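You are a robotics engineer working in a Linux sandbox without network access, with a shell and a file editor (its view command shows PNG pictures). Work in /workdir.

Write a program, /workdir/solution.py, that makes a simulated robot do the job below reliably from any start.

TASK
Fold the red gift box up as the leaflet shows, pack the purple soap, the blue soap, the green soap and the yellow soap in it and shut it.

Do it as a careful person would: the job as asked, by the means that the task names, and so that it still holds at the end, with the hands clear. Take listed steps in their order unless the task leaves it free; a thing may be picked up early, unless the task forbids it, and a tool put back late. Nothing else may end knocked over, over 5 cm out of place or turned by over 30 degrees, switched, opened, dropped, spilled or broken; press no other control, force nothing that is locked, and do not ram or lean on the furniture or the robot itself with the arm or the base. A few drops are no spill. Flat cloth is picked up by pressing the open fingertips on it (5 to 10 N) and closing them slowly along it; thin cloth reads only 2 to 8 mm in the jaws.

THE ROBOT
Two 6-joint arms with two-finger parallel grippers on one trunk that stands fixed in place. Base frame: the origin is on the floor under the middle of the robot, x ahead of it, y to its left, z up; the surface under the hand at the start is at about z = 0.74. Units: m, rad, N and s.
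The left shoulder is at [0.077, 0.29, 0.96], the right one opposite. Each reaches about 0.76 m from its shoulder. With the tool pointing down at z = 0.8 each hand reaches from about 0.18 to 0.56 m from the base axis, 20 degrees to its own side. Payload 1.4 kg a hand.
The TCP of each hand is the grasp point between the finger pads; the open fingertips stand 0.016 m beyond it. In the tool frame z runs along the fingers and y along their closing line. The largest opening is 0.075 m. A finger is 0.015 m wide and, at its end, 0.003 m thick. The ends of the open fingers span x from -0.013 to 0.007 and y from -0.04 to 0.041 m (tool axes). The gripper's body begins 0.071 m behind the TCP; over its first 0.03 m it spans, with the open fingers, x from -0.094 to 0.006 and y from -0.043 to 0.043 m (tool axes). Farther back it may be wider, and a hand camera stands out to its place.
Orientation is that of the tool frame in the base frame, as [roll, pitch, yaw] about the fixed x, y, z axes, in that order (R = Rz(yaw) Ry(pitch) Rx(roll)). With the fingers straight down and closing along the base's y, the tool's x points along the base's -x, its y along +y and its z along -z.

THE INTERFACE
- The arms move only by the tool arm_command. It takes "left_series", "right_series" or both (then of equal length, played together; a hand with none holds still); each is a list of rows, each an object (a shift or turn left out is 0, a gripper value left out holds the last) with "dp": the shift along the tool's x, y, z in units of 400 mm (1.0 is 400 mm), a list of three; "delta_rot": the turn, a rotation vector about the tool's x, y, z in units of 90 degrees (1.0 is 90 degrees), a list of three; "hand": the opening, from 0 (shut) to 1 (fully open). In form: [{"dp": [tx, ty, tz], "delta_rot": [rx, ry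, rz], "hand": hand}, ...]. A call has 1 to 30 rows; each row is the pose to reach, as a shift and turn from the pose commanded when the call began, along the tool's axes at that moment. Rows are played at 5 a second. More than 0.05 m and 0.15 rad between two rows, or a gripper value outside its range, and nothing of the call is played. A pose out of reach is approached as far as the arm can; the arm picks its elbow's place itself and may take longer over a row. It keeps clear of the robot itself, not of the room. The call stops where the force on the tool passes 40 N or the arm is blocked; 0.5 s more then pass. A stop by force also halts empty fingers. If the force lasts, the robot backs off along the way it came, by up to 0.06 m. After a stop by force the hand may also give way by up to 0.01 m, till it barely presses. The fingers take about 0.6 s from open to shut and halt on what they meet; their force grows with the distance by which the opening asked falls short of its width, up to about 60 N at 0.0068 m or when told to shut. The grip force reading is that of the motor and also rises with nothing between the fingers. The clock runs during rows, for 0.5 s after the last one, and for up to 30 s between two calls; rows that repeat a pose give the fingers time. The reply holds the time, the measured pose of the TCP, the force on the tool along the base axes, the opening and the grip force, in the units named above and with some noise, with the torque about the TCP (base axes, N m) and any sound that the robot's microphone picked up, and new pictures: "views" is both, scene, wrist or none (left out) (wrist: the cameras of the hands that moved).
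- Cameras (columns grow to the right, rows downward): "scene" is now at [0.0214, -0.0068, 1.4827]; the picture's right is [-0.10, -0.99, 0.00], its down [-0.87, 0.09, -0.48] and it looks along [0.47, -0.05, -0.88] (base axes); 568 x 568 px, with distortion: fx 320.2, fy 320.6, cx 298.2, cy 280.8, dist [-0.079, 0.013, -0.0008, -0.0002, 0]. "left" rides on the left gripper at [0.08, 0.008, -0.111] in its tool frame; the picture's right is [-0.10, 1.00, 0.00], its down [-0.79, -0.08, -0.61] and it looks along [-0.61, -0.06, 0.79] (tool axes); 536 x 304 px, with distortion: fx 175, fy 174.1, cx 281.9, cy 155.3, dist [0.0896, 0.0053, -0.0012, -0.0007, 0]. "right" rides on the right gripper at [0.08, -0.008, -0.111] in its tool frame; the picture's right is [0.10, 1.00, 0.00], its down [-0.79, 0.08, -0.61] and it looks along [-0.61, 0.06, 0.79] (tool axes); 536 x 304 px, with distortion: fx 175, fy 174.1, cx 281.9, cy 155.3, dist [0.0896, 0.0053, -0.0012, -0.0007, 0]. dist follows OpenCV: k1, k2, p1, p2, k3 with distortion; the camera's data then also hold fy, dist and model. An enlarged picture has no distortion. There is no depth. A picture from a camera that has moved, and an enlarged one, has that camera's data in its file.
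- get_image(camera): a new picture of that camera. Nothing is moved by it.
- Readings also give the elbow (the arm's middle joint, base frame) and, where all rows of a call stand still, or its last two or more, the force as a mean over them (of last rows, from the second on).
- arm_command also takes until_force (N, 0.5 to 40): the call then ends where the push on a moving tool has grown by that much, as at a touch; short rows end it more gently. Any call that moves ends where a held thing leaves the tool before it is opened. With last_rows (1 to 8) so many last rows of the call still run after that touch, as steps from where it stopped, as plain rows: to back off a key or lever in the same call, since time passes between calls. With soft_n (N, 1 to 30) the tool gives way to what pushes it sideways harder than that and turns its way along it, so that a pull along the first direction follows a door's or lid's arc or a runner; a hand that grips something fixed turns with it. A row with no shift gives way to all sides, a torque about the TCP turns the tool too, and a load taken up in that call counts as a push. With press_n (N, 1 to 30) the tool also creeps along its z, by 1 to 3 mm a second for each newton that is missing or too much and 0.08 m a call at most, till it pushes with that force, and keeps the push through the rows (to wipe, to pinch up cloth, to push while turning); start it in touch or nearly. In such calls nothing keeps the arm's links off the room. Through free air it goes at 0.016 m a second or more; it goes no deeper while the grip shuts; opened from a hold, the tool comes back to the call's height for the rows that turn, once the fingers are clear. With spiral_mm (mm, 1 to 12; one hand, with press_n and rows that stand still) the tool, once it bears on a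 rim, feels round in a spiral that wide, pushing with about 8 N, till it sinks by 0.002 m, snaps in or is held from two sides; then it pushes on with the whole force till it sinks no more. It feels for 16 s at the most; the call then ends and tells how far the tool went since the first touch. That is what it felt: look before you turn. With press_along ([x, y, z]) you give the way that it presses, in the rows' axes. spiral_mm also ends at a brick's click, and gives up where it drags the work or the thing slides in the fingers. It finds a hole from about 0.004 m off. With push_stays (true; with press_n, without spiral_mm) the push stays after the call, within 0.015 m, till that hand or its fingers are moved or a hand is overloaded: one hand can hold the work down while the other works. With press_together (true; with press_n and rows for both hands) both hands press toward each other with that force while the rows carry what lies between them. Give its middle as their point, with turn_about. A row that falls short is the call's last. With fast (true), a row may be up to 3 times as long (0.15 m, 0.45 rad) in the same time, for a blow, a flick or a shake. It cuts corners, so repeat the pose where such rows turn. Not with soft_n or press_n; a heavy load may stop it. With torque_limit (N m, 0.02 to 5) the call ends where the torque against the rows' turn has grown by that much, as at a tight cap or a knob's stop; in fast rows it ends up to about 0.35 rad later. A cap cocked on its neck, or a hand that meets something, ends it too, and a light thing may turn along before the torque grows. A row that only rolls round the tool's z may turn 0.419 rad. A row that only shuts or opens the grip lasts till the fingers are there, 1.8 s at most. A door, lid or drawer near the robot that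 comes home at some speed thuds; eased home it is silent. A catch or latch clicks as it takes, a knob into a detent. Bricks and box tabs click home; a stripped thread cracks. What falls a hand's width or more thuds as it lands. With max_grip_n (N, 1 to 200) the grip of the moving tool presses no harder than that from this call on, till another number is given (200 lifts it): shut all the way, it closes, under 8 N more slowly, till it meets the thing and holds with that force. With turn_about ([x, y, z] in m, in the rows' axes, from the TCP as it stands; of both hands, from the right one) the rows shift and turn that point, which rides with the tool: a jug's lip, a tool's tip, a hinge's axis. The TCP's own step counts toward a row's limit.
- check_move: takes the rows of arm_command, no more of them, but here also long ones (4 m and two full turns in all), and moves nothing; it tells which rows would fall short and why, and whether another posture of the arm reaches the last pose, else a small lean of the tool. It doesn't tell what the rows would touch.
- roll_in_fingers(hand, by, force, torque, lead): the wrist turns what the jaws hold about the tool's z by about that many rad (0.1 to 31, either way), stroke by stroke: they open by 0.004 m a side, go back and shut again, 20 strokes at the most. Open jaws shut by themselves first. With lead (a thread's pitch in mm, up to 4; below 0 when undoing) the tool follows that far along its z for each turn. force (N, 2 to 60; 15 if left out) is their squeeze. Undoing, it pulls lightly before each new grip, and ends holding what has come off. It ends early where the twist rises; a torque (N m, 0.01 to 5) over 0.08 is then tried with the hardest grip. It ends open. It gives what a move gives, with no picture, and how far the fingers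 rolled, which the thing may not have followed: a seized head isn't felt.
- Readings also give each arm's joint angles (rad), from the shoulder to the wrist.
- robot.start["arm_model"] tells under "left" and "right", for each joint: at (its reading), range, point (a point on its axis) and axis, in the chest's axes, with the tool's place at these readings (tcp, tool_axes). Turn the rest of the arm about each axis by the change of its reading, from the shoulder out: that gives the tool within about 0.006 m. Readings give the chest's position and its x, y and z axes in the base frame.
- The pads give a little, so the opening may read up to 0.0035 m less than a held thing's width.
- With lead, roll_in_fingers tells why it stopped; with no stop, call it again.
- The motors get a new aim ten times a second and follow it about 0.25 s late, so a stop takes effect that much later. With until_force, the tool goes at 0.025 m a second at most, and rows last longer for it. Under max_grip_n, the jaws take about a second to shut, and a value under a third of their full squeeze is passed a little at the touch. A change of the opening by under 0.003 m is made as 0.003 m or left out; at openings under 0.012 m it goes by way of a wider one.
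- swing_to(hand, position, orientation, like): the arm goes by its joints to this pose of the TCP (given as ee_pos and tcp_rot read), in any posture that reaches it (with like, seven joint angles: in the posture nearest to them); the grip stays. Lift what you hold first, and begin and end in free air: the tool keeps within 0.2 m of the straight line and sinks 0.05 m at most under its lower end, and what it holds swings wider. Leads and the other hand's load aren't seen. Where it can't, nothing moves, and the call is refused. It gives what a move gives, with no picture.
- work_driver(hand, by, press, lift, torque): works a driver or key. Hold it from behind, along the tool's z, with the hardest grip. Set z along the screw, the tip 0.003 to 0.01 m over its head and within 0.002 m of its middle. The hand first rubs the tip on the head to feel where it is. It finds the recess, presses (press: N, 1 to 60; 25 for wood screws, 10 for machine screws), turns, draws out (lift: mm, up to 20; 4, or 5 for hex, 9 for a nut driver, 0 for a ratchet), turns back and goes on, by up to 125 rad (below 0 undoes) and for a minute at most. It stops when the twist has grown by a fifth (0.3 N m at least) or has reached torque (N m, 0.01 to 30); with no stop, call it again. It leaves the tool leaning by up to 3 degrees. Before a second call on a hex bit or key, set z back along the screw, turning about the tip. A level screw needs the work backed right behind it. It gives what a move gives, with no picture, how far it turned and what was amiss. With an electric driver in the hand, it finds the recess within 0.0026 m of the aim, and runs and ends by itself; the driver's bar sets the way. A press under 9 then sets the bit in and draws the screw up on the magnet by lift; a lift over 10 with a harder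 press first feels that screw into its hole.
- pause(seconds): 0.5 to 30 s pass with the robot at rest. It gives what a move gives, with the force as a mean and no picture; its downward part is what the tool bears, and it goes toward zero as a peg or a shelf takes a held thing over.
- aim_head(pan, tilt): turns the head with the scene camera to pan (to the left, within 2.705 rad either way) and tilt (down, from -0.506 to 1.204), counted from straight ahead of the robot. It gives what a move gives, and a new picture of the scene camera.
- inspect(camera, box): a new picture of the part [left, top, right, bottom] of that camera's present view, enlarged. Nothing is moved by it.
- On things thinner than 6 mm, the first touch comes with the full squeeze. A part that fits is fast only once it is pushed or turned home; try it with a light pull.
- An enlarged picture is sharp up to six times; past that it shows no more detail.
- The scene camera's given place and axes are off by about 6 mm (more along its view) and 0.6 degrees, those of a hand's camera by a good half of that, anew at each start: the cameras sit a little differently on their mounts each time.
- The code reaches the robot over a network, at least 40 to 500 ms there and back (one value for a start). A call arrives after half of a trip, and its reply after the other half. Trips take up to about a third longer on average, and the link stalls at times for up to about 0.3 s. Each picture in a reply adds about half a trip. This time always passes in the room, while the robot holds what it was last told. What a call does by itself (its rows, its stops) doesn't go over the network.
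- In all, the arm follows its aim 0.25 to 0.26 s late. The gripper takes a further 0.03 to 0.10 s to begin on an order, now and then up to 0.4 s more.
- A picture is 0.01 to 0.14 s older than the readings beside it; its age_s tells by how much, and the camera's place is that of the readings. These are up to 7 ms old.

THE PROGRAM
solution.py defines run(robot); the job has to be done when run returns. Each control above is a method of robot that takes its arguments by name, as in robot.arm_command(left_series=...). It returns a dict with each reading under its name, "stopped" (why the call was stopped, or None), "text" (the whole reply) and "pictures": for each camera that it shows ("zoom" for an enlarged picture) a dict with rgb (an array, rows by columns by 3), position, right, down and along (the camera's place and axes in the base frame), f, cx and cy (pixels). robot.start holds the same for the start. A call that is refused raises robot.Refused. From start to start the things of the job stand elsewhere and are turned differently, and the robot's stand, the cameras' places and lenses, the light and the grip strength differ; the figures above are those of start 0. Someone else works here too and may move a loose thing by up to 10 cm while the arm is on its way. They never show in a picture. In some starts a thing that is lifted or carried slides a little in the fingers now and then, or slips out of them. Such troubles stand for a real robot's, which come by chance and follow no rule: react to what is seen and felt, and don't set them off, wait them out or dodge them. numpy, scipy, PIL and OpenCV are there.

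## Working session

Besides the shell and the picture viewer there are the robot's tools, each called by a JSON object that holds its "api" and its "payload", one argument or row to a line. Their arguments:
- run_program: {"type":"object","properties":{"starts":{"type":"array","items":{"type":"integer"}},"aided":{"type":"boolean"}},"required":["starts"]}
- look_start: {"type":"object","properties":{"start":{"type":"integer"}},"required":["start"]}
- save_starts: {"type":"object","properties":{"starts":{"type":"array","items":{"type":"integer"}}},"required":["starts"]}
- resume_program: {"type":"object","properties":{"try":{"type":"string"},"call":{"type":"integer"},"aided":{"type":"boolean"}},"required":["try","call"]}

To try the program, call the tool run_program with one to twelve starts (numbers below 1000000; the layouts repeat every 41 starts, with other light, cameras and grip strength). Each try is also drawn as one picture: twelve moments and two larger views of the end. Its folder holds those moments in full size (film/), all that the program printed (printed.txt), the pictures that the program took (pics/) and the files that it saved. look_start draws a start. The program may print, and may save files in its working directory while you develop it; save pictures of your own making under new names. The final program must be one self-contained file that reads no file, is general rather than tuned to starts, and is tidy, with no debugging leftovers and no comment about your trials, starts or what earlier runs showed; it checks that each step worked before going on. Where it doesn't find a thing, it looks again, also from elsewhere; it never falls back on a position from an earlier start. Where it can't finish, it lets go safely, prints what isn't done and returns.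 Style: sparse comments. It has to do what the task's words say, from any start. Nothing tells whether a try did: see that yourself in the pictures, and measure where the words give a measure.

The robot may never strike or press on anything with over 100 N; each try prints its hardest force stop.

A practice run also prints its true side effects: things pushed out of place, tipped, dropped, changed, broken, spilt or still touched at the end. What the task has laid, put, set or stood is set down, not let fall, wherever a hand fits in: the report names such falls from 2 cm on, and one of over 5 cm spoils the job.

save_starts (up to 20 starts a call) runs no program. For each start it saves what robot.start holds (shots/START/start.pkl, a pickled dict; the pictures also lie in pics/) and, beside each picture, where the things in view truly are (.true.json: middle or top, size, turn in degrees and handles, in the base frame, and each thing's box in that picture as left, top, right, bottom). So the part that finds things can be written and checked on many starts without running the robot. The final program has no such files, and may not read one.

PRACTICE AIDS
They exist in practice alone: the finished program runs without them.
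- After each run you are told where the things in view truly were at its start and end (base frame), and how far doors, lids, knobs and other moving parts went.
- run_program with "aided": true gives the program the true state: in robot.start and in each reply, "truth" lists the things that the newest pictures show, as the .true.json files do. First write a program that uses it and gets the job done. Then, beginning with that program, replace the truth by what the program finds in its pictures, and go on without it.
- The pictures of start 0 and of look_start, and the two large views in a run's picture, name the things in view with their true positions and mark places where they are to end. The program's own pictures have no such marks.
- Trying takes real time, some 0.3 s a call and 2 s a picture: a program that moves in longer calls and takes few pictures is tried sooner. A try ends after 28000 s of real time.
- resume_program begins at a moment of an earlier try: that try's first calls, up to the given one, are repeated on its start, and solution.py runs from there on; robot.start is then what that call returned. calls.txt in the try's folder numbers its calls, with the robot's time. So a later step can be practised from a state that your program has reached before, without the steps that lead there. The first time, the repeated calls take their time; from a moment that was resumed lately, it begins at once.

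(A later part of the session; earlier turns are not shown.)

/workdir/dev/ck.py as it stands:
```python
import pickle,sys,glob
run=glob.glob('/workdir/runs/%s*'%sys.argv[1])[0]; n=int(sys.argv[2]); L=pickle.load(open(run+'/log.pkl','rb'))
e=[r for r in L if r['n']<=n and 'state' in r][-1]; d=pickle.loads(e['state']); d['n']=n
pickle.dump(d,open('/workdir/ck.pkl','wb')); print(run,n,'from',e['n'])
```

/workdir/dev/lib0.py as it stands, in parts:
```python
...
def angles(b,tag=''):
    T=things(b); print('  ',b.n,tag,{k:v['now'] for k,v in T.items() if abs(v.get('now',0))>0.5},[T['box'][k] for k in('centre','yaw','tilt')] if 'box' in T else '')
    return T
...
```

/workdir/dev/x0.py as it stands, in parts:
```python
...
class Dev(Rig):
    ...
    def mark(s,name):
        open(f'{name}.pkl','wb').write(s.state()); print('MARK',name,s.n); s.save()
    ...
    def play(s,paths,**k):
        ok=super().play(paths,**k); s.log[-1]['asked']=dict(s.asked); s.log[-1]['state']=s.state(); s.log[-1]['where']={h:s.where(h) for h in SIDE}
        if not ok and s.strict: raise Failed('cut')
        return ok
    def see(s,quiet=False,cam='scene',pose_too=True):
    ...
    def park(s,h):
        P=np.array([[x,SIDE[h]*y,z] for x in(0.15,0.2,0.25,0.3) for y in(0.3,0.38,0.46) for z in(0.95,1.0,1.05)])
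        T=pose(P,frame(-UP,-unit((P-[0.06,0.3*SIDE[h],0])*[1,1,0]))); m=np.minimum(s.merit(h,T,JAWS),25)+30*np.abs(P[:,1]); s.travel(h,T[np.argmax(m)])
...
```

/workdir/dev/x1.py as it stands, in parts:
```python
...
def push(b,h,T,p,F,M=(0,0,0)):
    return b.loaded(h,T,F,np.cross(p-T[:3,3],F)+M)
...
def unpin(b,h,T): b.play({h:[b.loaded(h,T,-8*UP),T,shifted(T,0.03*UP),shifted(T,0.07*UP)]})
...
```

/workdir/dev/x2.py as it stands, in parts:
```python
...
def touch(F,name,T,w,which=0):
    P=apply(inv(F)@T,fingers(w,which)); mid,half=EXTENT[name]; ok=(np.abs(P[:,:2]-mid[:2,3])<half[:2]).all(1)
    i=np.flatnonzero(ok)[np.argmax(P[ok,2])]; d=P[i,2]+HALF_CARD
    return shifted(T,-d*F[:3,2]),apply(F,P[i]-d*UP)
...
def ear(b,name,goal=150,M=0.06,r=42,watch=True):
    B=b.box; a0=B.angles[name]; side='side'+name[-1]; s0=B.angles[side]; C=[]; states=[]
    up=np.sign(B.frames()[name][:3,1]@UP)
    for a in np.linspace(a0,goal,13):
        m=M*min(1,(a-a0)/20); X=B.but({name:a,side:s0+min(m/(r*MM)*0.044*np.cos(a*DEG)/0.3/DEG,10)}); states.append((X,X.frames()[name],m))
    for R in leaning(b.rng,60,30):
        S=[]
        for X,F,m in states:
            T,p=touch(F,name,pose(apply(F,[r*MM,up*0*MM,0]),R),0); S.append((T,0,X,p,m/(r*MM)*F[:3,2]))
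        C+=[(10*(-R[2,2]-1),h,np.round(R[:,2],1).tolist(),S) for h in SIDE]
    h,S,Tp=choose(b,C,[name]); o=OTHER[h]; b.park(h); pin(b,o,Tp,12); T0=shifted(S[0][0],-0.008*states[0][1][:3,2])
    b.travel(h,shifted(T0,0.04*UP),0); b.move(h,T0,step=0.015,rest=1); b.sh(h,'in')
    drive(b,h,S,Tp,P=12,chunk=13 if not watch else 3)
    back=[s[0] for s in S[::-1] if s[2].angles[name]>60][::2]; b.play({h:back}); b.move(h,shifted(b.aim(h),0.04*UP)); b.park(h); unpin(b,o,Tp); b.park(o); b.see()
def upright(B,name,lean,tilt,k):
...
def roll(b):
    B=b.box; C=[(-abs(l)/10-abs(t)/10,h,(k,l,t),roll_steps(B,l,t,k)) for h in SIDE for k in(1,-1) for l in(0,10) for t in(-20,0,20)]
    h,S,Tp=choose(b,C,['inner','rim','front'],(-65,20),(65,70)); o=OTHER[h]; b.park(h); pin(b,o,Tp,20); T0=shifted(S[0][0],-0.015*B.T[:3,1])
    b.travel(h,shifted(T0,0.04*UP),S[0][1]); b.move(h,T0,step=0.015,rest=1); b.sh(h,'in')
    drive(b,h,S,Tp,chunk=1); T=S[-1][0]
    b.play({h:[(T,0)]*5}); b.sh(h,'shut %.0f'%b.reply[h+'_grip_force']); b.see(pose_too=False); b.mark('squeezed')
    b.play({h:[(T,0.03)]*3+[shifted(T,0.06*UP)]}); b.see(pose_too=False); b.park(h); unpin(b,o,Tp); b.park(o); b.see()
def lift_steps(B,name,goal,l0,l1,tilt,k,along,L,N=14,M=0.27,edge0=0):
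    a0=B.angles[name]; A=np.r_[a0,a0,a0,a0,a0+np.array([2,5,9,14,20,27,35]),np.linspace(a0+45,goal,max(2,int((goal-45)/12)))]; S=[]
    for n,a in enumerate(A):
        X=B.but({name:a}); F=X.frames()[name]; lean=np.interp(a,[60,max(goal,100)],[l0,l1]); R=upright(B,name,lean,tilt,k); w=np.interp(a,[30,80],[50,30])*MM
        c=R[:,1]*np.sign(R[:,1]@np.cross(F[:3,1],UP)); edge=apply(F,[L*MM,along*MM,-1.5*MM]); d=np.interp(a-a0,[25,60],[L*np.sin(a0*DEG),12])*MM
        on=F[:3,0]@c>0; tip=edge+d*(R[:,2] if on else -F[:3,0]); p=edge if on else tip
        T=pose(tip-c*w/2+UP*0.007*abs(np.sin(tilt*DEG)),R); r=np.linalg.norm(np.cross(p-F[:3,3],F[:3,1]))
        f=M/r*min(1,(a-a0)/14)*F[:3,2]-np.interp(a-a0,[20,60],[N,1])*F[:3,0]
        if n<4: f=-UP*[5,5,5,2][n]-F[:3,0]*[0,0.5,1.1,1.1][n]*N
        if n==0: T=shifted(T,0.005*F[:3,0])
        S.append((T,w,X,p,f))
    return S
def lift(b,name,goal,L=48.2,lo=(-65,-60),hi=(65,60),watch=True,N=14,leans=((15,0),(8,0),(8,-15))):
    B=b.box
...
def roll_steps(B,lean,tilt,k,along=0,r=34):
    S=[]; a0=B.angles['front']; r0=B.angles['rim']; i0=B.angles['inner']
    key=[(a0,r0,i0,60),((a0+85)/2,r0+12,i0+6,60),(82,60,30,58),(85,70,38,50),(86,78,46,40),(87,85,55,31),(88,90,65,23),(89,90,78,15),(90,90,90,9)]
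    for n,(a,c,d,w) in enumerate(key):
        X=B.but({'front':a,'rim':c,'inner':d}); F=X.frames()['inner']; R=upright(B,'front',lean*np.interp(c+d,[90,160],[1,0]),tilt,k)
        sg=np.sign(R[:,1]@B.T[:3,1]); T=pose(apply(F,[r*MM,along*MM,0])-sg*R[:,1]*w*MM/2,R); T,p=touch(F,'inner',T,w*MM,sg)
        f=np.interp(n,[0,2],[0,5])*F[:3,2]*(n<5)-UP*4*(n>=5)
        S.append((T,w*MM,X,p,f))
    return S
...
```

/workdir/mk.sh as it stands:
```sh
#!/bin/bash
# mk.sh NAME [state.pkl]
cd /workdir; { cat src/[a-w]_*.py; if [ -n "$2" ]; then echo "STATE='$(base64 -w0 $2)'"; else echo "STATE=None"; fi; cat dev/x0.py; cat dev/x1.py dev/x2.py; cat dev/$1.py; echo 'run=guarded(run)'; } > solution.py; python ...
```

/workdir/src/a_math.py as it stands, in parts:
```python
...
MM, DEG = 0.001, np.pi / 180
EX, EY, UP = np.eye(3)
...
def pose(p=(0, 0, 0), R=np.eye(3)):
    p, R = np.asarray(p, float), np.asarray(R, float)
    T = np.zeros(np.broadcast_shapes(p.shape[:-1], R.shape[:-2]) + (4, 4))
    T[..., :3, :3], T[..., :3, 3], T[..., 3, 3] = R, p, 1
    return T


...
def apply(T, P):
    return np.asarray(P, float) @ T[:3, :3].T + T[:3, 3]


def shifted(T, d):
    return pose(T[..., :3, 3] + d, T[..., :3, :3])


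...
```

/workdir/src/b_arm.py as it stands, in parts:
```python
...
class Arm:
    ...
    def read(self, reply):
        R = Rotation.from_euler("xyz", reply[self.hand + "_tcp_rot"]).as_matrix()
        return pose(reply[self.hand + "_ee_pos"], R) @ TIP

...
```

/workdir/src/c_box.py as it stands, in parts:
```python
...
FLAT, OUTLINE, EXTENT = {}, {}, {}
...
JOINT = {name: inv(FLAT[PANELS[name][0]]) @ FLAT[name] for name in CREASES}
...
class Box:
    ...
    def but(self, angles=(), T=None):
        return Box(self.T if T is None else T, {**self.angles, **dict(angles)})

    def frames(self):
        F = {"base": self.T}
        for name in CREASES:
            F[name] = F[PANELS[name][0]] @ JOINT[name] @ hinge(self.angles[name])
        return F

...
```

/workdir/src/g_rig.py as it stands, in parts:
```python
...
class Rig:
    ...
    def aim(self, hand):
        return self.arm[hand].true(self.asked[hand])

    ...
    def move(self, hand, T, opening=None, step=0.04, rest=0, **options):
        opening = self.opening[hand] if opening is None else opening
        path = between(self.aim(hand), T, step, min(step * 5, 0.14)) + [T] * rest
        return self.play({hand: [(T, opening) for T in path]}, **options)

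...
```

{"api": "resume_program", "payload": {
  "try": "032_start26",
  "call": 148,
  "aided": true
}}

```text
start 26: the program ran to its end; ended at 372 s after 42 calls; force stops 1, the hardest at 46 N; side effects: gift box is still touched; gift box inner is still touched; picture: runs/034_start26/film.png
truly, at the start (base frame, m): red gift box middle [0.345, 0.168, 0.741], turned 169.0 degrees; soap middle [0.288, 0.456, 0.75], turned -57.0 degrees; red gift box inside top [0.345, 0.166, 0.743], turned 169.0 degrees; soap middle [0.395, 0.471, 0.75], turned 144.0 degrees; soap middle [0.395, 0.575, 0.75], turned -58.0 degrees; soap middle [0.527, 0.494, 0.75], turned -169.0 degrees; red gift box back wall middle [0.325, 0.059, 0.741], turned to -0.0 degrees (shut 90.0, open 0.0); red gift box lid middle [0.305, -0.045, 0.741], turned to 0.0 degrees (shut 90.0, open 0.0); red gift box right back ear middle [0.211, 0.081, 0.741], turned to 0.0 degrees (shut 90.0, open 0.0); red gift box right lid wing middle [0.201, -0.028, 0.741], turned to 0.0 degrees (shut 90.0, open 0.0); red gift box left lid wing middle [0.408, -0.068, 0.741], turned to 0.0 degrees (shut 90.0, open 0.0); red gift box lid flap middle [0.286, -0.144, 0.741], turned to 0.0 degrees (shut 90.0, open 0.0); red gift box right side middle [0.231, 0.189, 0.741], turned to 0.0 degrees (shut 90.0, open 0.0); red gift box left back ear middle [0.438, 0.038, 0.741], turned to 0.0 degrees (shut 90.0, open 0.0); red gift box left side middle [0.459, 0.146, 0.741], turned to 0.0 degrees (shut 90.0, open 0.0); red gift box front wall middle [0.366, 0.276, 0.741], turned to -0.0 degrees (shut 90.0, open 0.0)
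truly, at the end (base frame, m): red gift box middle [0.39, 0.051, 0.741], turned 167.0 degrees; soap middle [0.288, 0.456, 0.75], turned -57.0 degrees; red gift box inside top [0.39, 0.05, 0.743], turned 167.0 degrees; soap middle [0.395, 0.471, 0.75], turned 144.0 degrees; soap middle [0.395, 0.575, 0.75], turned -58.0 degrees; soap middle [0.527, 0.494, 0.75], turned -169.0 degrees; red gift box wall top middle [0.411, 0.138, 0.79], turned to 88.1 degrees (shut 90.0, open 0.0); red gift box inner wall middle [0.405, 0.112, 0.788], turned to 14.3 degrees (shut 90.0, open 0.0); red gift box front wall middle [0.411, 0.139, 0.765], turned to 82.1 degrees (shut 90.0, open 0.0); red gift box back wall middle [0.364, -0.057, 0.742], turned to 0.2 degrees (shut 90.0, open 0.0); red gift box right front ear middle [0.346, 0.139, 0.765], turned to 106.6 degrees (shut 90.0, open 0.0); red gift box left front ear middle [0.472, 0.098, 0.765], turned to 130.2 degrees (shut 90.0, open 0.0); red gift box right side middle [0.301, 0.073, 0.766], turned to 90.0 degrees (shut 90.0, open 0.0); red gift box right back ear middle [0.271, -0.033, 0.765], turned to -9.5 degrees (shut 90.0, open 0.0); red gift box left back ear middle [0.453, -0.077, 0.765], turned to -0.8 degrees (shut 90.0, open 0.0); red gift box left side middle [0.478, 0.03, 0.766], turned to 91.9 degrees (shut 90.0, open 0.0)
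truly, parts that move: red gift box back wall turns from 90 (shut) to 0 (open) degrees: -0 at the start, -0 to 0.4 on the way, 0.2 at the end; red gift box lid turns from 90 (shut) to 0 (open) degrees: 0 at the start, -0.4 to 0 on the way, -0.3 at the end; red gift box right back ear turns from 90 (shut) to 0 (open) degrees: 0 at the start, -9.6 to 0 on the way, -9.5 at the end; red gift box right lid wing turns from 90 (shut) to 0 (open) degrees: 0 at the start, 0 to 0 on the way, 0 at the end; red gift box left lid wing turns from 90 (shut) to 0 (open) degrees: 0 at the start, 0 to 0 on the way, 0 at the end; red gift box lid flap turns from 90 (shut) to 0 (open) degrees: 0 at the start, 0 to 0 on the way, 0 at the end; red gift box right side turns from 90 (shut) to 0 (open) degrees: 0 at the start, 0 to 90.1 on the way, 90 at the end; red gift box left back ear turns from 90 (shut) to 0 (open) degrees: 0 at the start, -0.8 to 0 on the way, -0.8 at the end
 F [ 0. -3.  1.] o 29.9
       161 front 35 rim 78 inner 17 side+ 65 fe+ 82 be+ -10 side- 63 fe- 80 be- -1 [[0.39, 0.051, 0.741], 167.0, 0] 
162 3 l [-19.2 -60.3  61.5] e [ -3. -10.   2.] [-2.  1. -1.] F [ 4. -5.  5.] o 29.9
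       163 front 49 rim 84 inner 16 side+ 67 fe+ 93 be+ -10 side- 64 fe- 95 be- -1 [[0.39, 0.051, 0.741], 167.0, 0] 
164 4 l [-18.5 -48.8  55.2] e [-3. -6.  7.] [-1.  1. -1.] F [ 2. -3. 10.] o 29.9
       165 front 58 rim 88 inner 16 side+ 74 fe+ 112 be+ -10 side- 71 fe- 116 be- -1 [[0.39, 0.051, 0.741], 167.0, 0] 
166 5 l [-18.4 -49.4  47.4] e [-4. -1. 13.] [-0.  1. -0.] F [-1. -0. 20.] o 29.8
       167 front 57 rim 98 inner 15 side+ 84 fe+ 117 be+ -10 side- 82 fe- 127 be- -1 [[0.39, 0.051, 0.741], 167.0, 0] 
       170 front 29 rim 53 inner 7 side+ 81 fe+ 82 be+ -10 side- 82 fe- 80 be- -1 [[0.39, 0.051, 0.741], 167.0, 0] 
       174 front 29 rim 53 inner 7 side+ 81 fe+ 82 be+ -10 side- 82 fe- 80 be- -1 [[0.39, 0.051, 0.741], 167.0, 0] 
MARK front 174
[(np.float64(7.5), np.float64(20.4), 'left', (1, 0, -20)), (np.float64(6.5), np.float64(21.2), 'left', (1, 10, -20)), (np.float64(2.6), np.float64(20.7), 'left', (1, 0, 0))]
177 pin r [ 5.4 55.7 -2.5] e [ -7. -22.  16.] [-6.  1. -0.] F [-1.  0. 23.] o 0.0
179 in l [   1.2 -184.7   66.7] e [ 1. -1.  2.] [0. 0. 0.] F [-0.  1.  2.] o 59.8
180 0 l [   2.  -170.5   65.7] e [ 2. -1.  1.] [ 0. -0. -0.] F [ 1. -1.  0.] o 59.8
       181 front 29 rim 53 inner 7 side+ 81 fe+ 82 be+ -10 side- 73 fe- 80 be- -1 [[0.39, 0.051, 0.741], 167.0, 0] 
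182 1 l [   2.9 -118.1   72.5] e [ 1. -4. -2.] [-1.  0.  0.] F [ 1. -2. -1.] o 59.7
       183 front 52 rim 75 inner 9 side+ 81 fe+ 82 be+ -10 side- 73 fe- 80 be- -1 [[0.39, 0.051, 0.741], 167.0, 0] 
184 2 l [  4.  -87.7  60.7] e [-3. -3.  2.] [-0.  1.  0.] F [ 1. -1.  8.] o 59.7
       185 front 75 rim 81 inner 12 side+ 82 fe+ 100 be+ -10 side- 78 fe- 114 be- -1 [[0.39, 0.051, 0.741], 167.0, 0] 
186 3 l [  3.5 -76.7  49.2] e [-4.  6.  5.] [2. 1. 0.] F [1. 0. 8.] o 49.8
       187 front 84 rim 86 inner 13 side+ 89 fe+ 109 be+ -10 side- 91 fe- 131 be- -1 [[0.39, 0.051, 0.741], 167.0, 0] 
188 4 l [  5.4 -75.5  43.3] e [-2.  8. 10.] [ 2.  1. -0.] F [ 6. -1. 28.] o 41.0
       189 front 82 rim 88 inner 14 side+ 90 fe+ 107 be+ -10 side- 92 fe- 130 be- -1 [[0.39, 0.051, 0.741], 167.0, 0] 
  ! 190 stopped in row 1 (left hand): the force on the tool passed its limit at 46 N (the readings are from after the stop); the commanded pose is now the measured one
FAILED cut
```

```bash
cd /workdir; cat runs/034*/printed.txt | cut -c1-230 | head -32
```

```text
[(18.0, np.float64(20.4), 'left', (1, 15, 0, 0, -15))]
151 pin r [69.6 79.1 -2.7] e [-11. -25.  14.] [-6.  2. -0.] F [ 1.  4. 26.] o 0.0
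153 in l [ -14.6 -168.6    4.8] e [2. 0. 4.] [ 0. -0.  0.] F [ 1. -1.  6.] o 50.2
dz -1.6977764869327006
154 8 l [ -23.  -148.3   45.7] e [ -9. -23.  -5.] [-6.  2. -1.] F [-2. -8.  0.] o 35.9
       155 front 13 rim 14 inner 13 side+ 65 fe+ 82 be+ -10 side- 63 fe- 80 be- -1 [[0.39, 0.051, 0.741], 167.0, 0] 
156 0 l [ -21.1 -123.6   53.3] e [ -6. -17.  -4.] [-4.  2. -1.] F [-2. -5.  1.] o 30.1
       157 front 8 rim 55 inner 19 side+ 65 fe+ 82 be+ -10 side- 63 fe- 80 be- -1 [[0.39, 0.051, 0.741], 167.0, 0] 
158 1 l [-20.5 -99.5  60.9] e [ -4. -10.  -4.] [-2.  1. -1.] F [ 1. -4.  0.] o 30.1
       159 front 18 rim 73 inner 18 side+ 65 fe+ 82 be+ -10 side- 63 fe- 80 be- -1 [[0.39, 0.051, 0.741], 167.0, 0] 
160 2 l [-20.1 -78.5  65.6] e [-3. -9. -1.] [-2.  1. -1.] F [ 0. -3.  1.] o 29.9
       161 front 35 rim 78 inner 17 side+ 65 fe+ 82 be+ -10 side- 63 fe- 80 be- -1 [[0.39, 0.051, 0.741], 167.0, 0] 
162 3 l [-19.2 -60.3  61.5] e [ -3. -10.   2.] [-2.  1. -1.] F [ 4. -5.  5.] o 29.9
       163 front 49 rim 84 inner 16 side+ 67 fe+ 93 be+ -10 side- 64 fe- 95 be- -1 [[0.39, 0.051, 0.741], 167.0, 0] 
164 4 l [-18.5 -48.8  55.2] e [-3. -6.  7.] [-1.  1. -1.] F [ 2. -3. 10.] o 29.9
       165 front 58 rim 88 inner 16 side+ 74 fe+ 112 be+ -10 side- 71 fe- 116 be- -1 [[0.39, 0.051, 0.741], 167.0, 0] 
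166 5 l [-18.4 -49.4  47.4] e [-4. -1. 13.] [-0.  1. -0.] F [-1. -0. 20.] o 29.8
       167 front 57 rim 98 inner 15 side+ 84 fe+ 117 be+ -10 side- 82 fe- 127 be- -1 [[0.39, 0.051, 0.741], 167.0, 0] 
       170 front 29 rim 53 inner 7 side+ 81 fe+ 82 be+ -10 side- 82 fe- 80 be- -1 [[0.39, 0.051, 0.741], 167.0, 0] 
       174 front 29 rim 53 inner 7 side+ 81 fe+ 82 be+ -10 side- 82 fe- 80 be- -1 [[0.39, 0.051, 0.741], 167.0, 0] 
MARK front 174
[(np.float64(7.5), np.float64(20.4), 'left', (1, 0, -20)), (np.float64(6.5), np.float64(21.2), 'left', (1, 10, -20)), (np.float64(2.6), np.float64(20.7), 'left', (1, 0, 0))]
177 pin r [ 5.4 55.7 -2.5] e [ -7. -22.  16.] [-6.  1. -0.] F [-1.  0. 23.] o 0.0
179 in l [   1.2 -184.7   66.7] e [ 1. -1.  2.] [0. 0. 0.] F [-0.  1.  2.] o 59.8
180 0 l [   2.  -170.5   65.7] e [ 2. -1.  1.] [ 0. -0. -0.] F [ 1. -1.  0.] o 59.8
       181 front 29 rim 53 inner 7 side+ 81 fe+ 82 be+ -10 side- 73 fe- 80 be- -1 [[0.39, 0.051, 0.741], 167.0, 0] 
182 1 l [   2.9 -118.1   72.5] e [ 1. -4. -2.] [-1.  0.  0.] F [ 1. -2. -1.] o 59.7
       183 front 52 rim 75 inner 9 side+ 81 fe+ 82 be+ -10 side- 73 fe- 80 be- -1 [[0.39, 0.051, 0.741], 167.0, 0] 
184 2 l [  4.  -87.7  60.7] e [-3. -3.  2.] [-0.  1.  0.] F [ 1. -1.  8.] o 59.7
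       185 front 75 rim 81 inner 12 side+ 82 fe+ 100 be+ -10 side- 78 fe- 114 be- -1 [[0.39, 0.051, 0.741], 167.0, 0] 
186 3 l [  3.5 -76.7  49.2] e [-4.  6.  5.] [2. 1. 0.] F [1. 0. 8.] o 49.8
       187 front 84 rim 86 inner 13 side+ 89 fe+ 109 be+ -10 side- 91 fe- 131 be- -1 [[0.39, 0.051, 0.741], 167.0, 0] 
```

```bash
cd /workdir
python - <<'E'
s=open('/workdir/dev/x2.py').read()
s=s.replace("""        f=M/r*min(1,(a-a0)/14)*F[:3,2]-np.interp(a-a0,[20,60],[N,1])*F[:3,0]
        if n<4: f=-UP*[5,5,5,2][n]-F[:3,0]*[0,0.5,1.1,1.1][n]*N
        if n==0: T=shifted(T,0.005*F[:3,0])
        S.append((T,w,X,p,f))
    return S
def chain(""","""        f=(M(a) if callable(M) else M)/r*min(1,(a-a0)/14)*F[:3,2]-np.interp(a-a0,[20,60],[N,1])*F[:3,0]
        if n<4: f=-UP*[5,5,5,2][n]-F[:3,0]*[0,0.5,1.1,1.1][n]*N
        if n==0: T=shifted(T,0.005*F[:3,0])
        S.append((T,w,X,p,f))
    return S
def chain(""")
s=s.replace("""    back=[s[0] for s in S[::-1] if s[2].angles[name]>60][::2]; b.play({h:back}); b.move(h,shifted(b.aim(h),0.04*UP)); b.park(h); unpin(b,o,Tp); b.park(o); b.see()""",
"""    b.play({h:[S[-2][0],S[-3][0],shifted(S[-4][0],0.035*UP)]}); b.see(pose_too=False)
    R=S[0][0][:3,:3]; y=np.sign(JOINT[name][1,3]*FLAT[side][1,1])*55*MM*np.sign(FLAT[side][1,1]); P=[]
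    for a,m in((55,0),(75,0.05),(93,0.15)):
        F=B.but({side:a}).frames()[side]; T,p=touch(F,side,pose(apply(F,[0.032,y,0]),R),0); P.append(push(b,h,T,p,m/0.04*F[:3,2]))
    b.play({h:[shifted(P[0],0.035*UP)]+P+P[-1:]}); b.see(pose_too=False)
    b.play({h:[P[1],shifted(P[0],0.04*UP)]}); b.park(h); unpin(b,o,Tp); b.park(o); b.see()""")
s=s.replace("key=[(a0,r0,i0,60),((a0+85)/2,r0+12,i0+6,60),(82,60,30,58),(85,70,38,50),(86,78,46,40),(87,85,55,31),(88,90,65,23),(89,90,78,15),(90,90,90,9)]",
"key=[(a0,r0,i0,60),((a0+88)/2,r0+8,i0+3,60),(88,r0+12,8,60),(89,55,14,60),(89,75,14,60),(89,88,16,54),(89,90,32,45),(89,90,48,35),(89,90,62,26),(89,90,76,17),(90,90,90,9)]")
s=s.replace("f=np.interp(n,[0,2],[0,5])*F[:3,2]*(n<5)-UP*4*(n>=5)","f=np.interp(n,[0,2,3,5],[0,2,5,7])*F[:3,2]*(n<8)-UP*3*(n>=8)")
open('/workdir/dev/x2.py','w').write(s)
E
cat > dev/p9.py <<'E'
def run(robot):
    b=Dev(robot)
    for name in('side+','side-'):
        chain(b,[name],[(a,) for a in(0,2,5,9,14,20,27,35,45,58,72,86,100,114,127,138,147,155,161,166)],48.2,chunk=3,N=15,M=lambda a:np.interp(a,[130,145,160],[0.25,0.6,0.85]),nback=8,leans=((15,0),(8,0),(3,-10))); b.mark(name)
        if b.box.angles[name]<50: return
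    for name in('front ear+','front ear-'): ear(b,name,160,watch=False); b.mark(name[6:])
    key=[(0,0,0),(1,1,1),(2,2,2),(4,4,4),(8,8,7),(12,13,10),(18,22,12),(27,30,12),(40,30,11),(55,30,10),(70,30,9),(82,30,9)]
    chain(b,['front','rim','inner'],key,44.6,(-65,20),(65,70),chunk=3,N=11,M=0.14,nback=4); b.mark('front')
    if b.box.angles['front']>25: roll(b); b.mark('rolled')
E
python dev/ck.py 029 40; ./mk.sh p9 ck.pkl
```

```text
/workdir/runs/029_start26 40 from 40
```

{"api": "resume_program", "payload": {
  "try": "029_start26",
  "call": 40,
  "aided": true
}}

```text
start 26: the program ran to its end; ended at 128 s after 24 calls; force stops 0; side effects: none; picture: runs/035_start26/film.png
truly, at the start (base frame, m): red gift box middle [0.345, 0.168, 0.741], turned 169.0 degrees; soap middle [0.288, 0.456, 0.75], turned -57.0 degrees; red gift box inside top [0.345, 0.166, 0.743], turned 169.0 degrees; soap middle [0.395, 0.471, 0.75], turned 144.0 degrees; soap middle [0.395, 0.575, 0.75], turned -58.0 degrees; soap middle [0.527, 0.494, 0.75], turned -169.0 degrees; red gift box back wall middle [0.325, 0.059, 0.741], turned to -0.0 degrees (shut 90.0, open 0.0); red gift box lid middle [0.305, -0.045, 0.741], turned to 0.0 degrees (shut 90.0, open 0.0); red gift box right back ear middle [0.211, 0.081, 0.741], turned to 0.0 degrees (shut 90.0, open 0.0); red gift box right lid wing middle [0.201, -0.028, 0.741], turned to 0.0 degrees (shut 90.0, open 0.0); red gift box left lid wing middle [0.408, -0.068, 0.741], turned to 0.0 degrees (shut 90.0, open 0.0); red gift box lid flap middle [0.286, -0.144, 0.741], turned to 0.0 degrees (shut 90.0, open 0.0); red gift box right side middle [0.231, 0.189, 0.741], turned to 0.0 degrees (shut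 90.0, open 0.0); red gift box left back ear middle [0.438, 0.038, 0.741], turned to 0.0 degrees (shut 90.0, open 0.0); red gift box left side middle [0.459, 0.146, 0.741], turned to 0.0 degrees (shut 90.0, open 0.0); red gift box front wall middle [0.366, 0.276, 0.741], turned to -0.0 degrees (shut 90.0, open 0.0)
truly, at the end (base frame, m): red gift box middle [0.391, 0.045, 0.741], turned 172.0 degrees; soap middle [0.288, 0.456, 0.75], turned -57.0 degrees; red gift box inside top [0.391, 0.044, 0.743], turned 172.0 degrees; soap middle [0.395, 0.471, 0.75], turned 144.0 degrees; soap middle [0.395, 0.575, 0.75], turned -58.0 degrees; soap middle [0.527, 0.494, 0.75], turned -169.0 degrees; red gift box lid flap middle [0.346, -0.269, 0.742], turned to 0.0 degrees (shut 90.0, open 0.0); red gift box right front ear middle [0.292, 0.173, 0.742], turned to 0.0 degrees (shut 90.0, open 0.0); red gift box inner wall middle [0.414, 0.209, 0.742], turned to -0.0 degrees (shut 90.0, open 0.0); red gift box right lid wing middle [0.256, -0.157, 0.742], turned to 0.0 degrees (shut 90.0, open 0.0); red gift box wall top middle [0.41, 0.182, 0.742], turned to -0.0 degrees (shut 90.0, open 0.0); red gift box lid middle [0.361, -0.169, 0.741], turned to 0.0 degrees (shut 90.0, open 0.0); red gift box front wall middle [0.406, 0.155, 0.742], turned to 0.1 degrees (shut 90.0, open 0.0); red gift box left lid wing middle [0.465, -0.187, 0.742], turned to 0.0 degrees (shut 90.0, open 0.0)
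truly, parts that move: red gift box back wall turns from 90 (shut) to 0 (open) degrees: -0 at the start, -0 to -0 on the way, -0 at the end; red gift box lid turns from 90 (shut) to 0 (open) degrees: 0 at the start, 0 to 0 on the way, 0 at the end; red gift box right back ear turns from 90 (shut) to 0 (open) degrees: 0 at the start, 0 to 0.2 on the way, 0.2 at the end; red gift box right lid wing turns from 90 (shut) to 0 (open) degrees: 0 at the start, 0 to 0 on the way, 0 at the end; red gift box left lid wing turns from 90 (shut) to 0 (open) degrees: 0 at the start, 0 to 0 on the way, 0 at the end; red gift box lid flap turns from 90 (shut) to 0 (open) degrees: 0 at the start, 0 to 0 on the way, 0 at the end; red gift box right side turns from 90 (shut) to 0 (open) degrees: 0 at the start, 0 to 0.2 on the way, 0 at the end; red gift box left back ear turns from 90 (shut) to 0 (open) degrees: 0 at the start, 0 to 0.1 on the way, 0.1 at the end
[(18.0, np.float64(11.4), 'right', (1, 15, 0, 0, 15)), (18.0, -9, 'right', (1, 15, 0, 0, 0))]
43 pin l [-60.9 -62.2  -0.4] e [-6. 26. 35.] [11. -0.  1.] F [ 1. -4. 24.] o 0.0
45 in r [122.4  15.3   7.2] e [-1.  1.  7.] [0. 0. 0.] F [ 1.  2. 10.] o 49.8
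dz 0.7532566638439597
46 8 r [73.1 12.7 35.5] e [ 6.  3. -3.] [ 0. -2. -1.] F [ 1. -1. -1.] o 50.0
       47  [[0.391, 0.046, 0.741], 172.0, 0] 
48 2 r [79.  13.3 42. ] e [-1.  0. -0.] [-0.  0. -0.] F [ 0. -1. -2.] o 38.9
       49  [[0.391, 0.045, 0.741], 172.0, 0] 
50 5 r [49.1 11.3 43.7] e [-1.  1.  0.] [-0.  0. -0.] F [ 2.  4. -0.] o 29.9
       51  [[0.391, 0.045, 0.741], 172.0, 0] 
52 8 r [23.3  8.1 24.9] e [-1.  1.  1.] [ 0.  0. -0.] F [2. 4. 0.] o 29.9
       53  [[0.391, 0.045, 0.741], 172.0, 0] 
54 11 r [14.4  5.   3.7] e [-2.  1.  5.] [ 0.  0. -0.] F [1. 5. 6.] o 29.8
       55  [[0.391, 0.045, 0.741], 172.0, 0] 
56 12 r [15.5  5.1  3.1] e [-6.  0.  9.] [0. 2. 0.] F [ 0.  1. 11.] o 29.8
       57  [[0.391, 0.045, 0.741], 172.0, 0] 
       60  [[0.391, 0.045, 0.741], 172.0, 0] 
       64  [[0.391, 0.045, 0.741], 172.0, 0] 
MARK side+ 64
```

```bash
cd /workdir; cat runs/035*/printed.txt | cut -c1-200 | head -n -18
```

```text
[(18.0, np.float64(11.4), 'right', (1, 15, 0, 0, 15)), (18.0, -9, 'right', (1, 15, 0, 0, 0))]
```

```bash
cd /workdir; ls; ls src dev runs; wc -l src/* dev/x*.py dev/p9.py
```

```text
__pycache__
ck.pkl
dev
mk.sh
pics
runs
shots
solution.py
src
start0
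dev:
L.py
S.py
ck.py
e1.py
e10.py
e2.py
e3.py
e4.py
e5.py
e6.py
e7.py
e8.py
e9.py
kin.py
lay.pkl
lay.py
lib0.py
lib1.py
mont.py
p1.py
p2.py
p3.py
p4.py
p5.py
p6.py
p7.py
p8.py
p9.py
probe.pkl
t1.py
t10.py
t11.py
t12.py
t13.py
t14.py
t15.py
t2.py
t3.py
t4.py
t5.py
t6.py
t7.py
t8.py
u.py
vis0.py
x0.py
x1.py
x2.py

runs:
002_start1
005_start19
006_start19
007_start19
008_start4
009_start4
010_start4
011_start4
012_start4
013_start4
014_start34
015_start34
016_start34
017_start34
018_start0
018_start34
018_start4
019_start25
020_start34
021_start34
022_start34
023_start34
024_start34
025_start34
026_start34
027_start34
028_start26
029_start26
030_start26
031_start26
032_start26
033_start26
034_start26
035_start26

src:
a_math.py
b_arm.py
c_box.py
d_room.py
e_camera.py
f_see.py
g_rig.py
   81 src/a_math.py
  130 src/b_arm.py
   79 src/c_box.py
   87 src/d_room.py
   50 src/e_camera.py
  196 src/f_see.py
  122 src/g_rig.py
   85 dev/x0.py
  104 dev/x1.py
  140 dev/x2.py
    9 dev/p9.py
 1083 total
```

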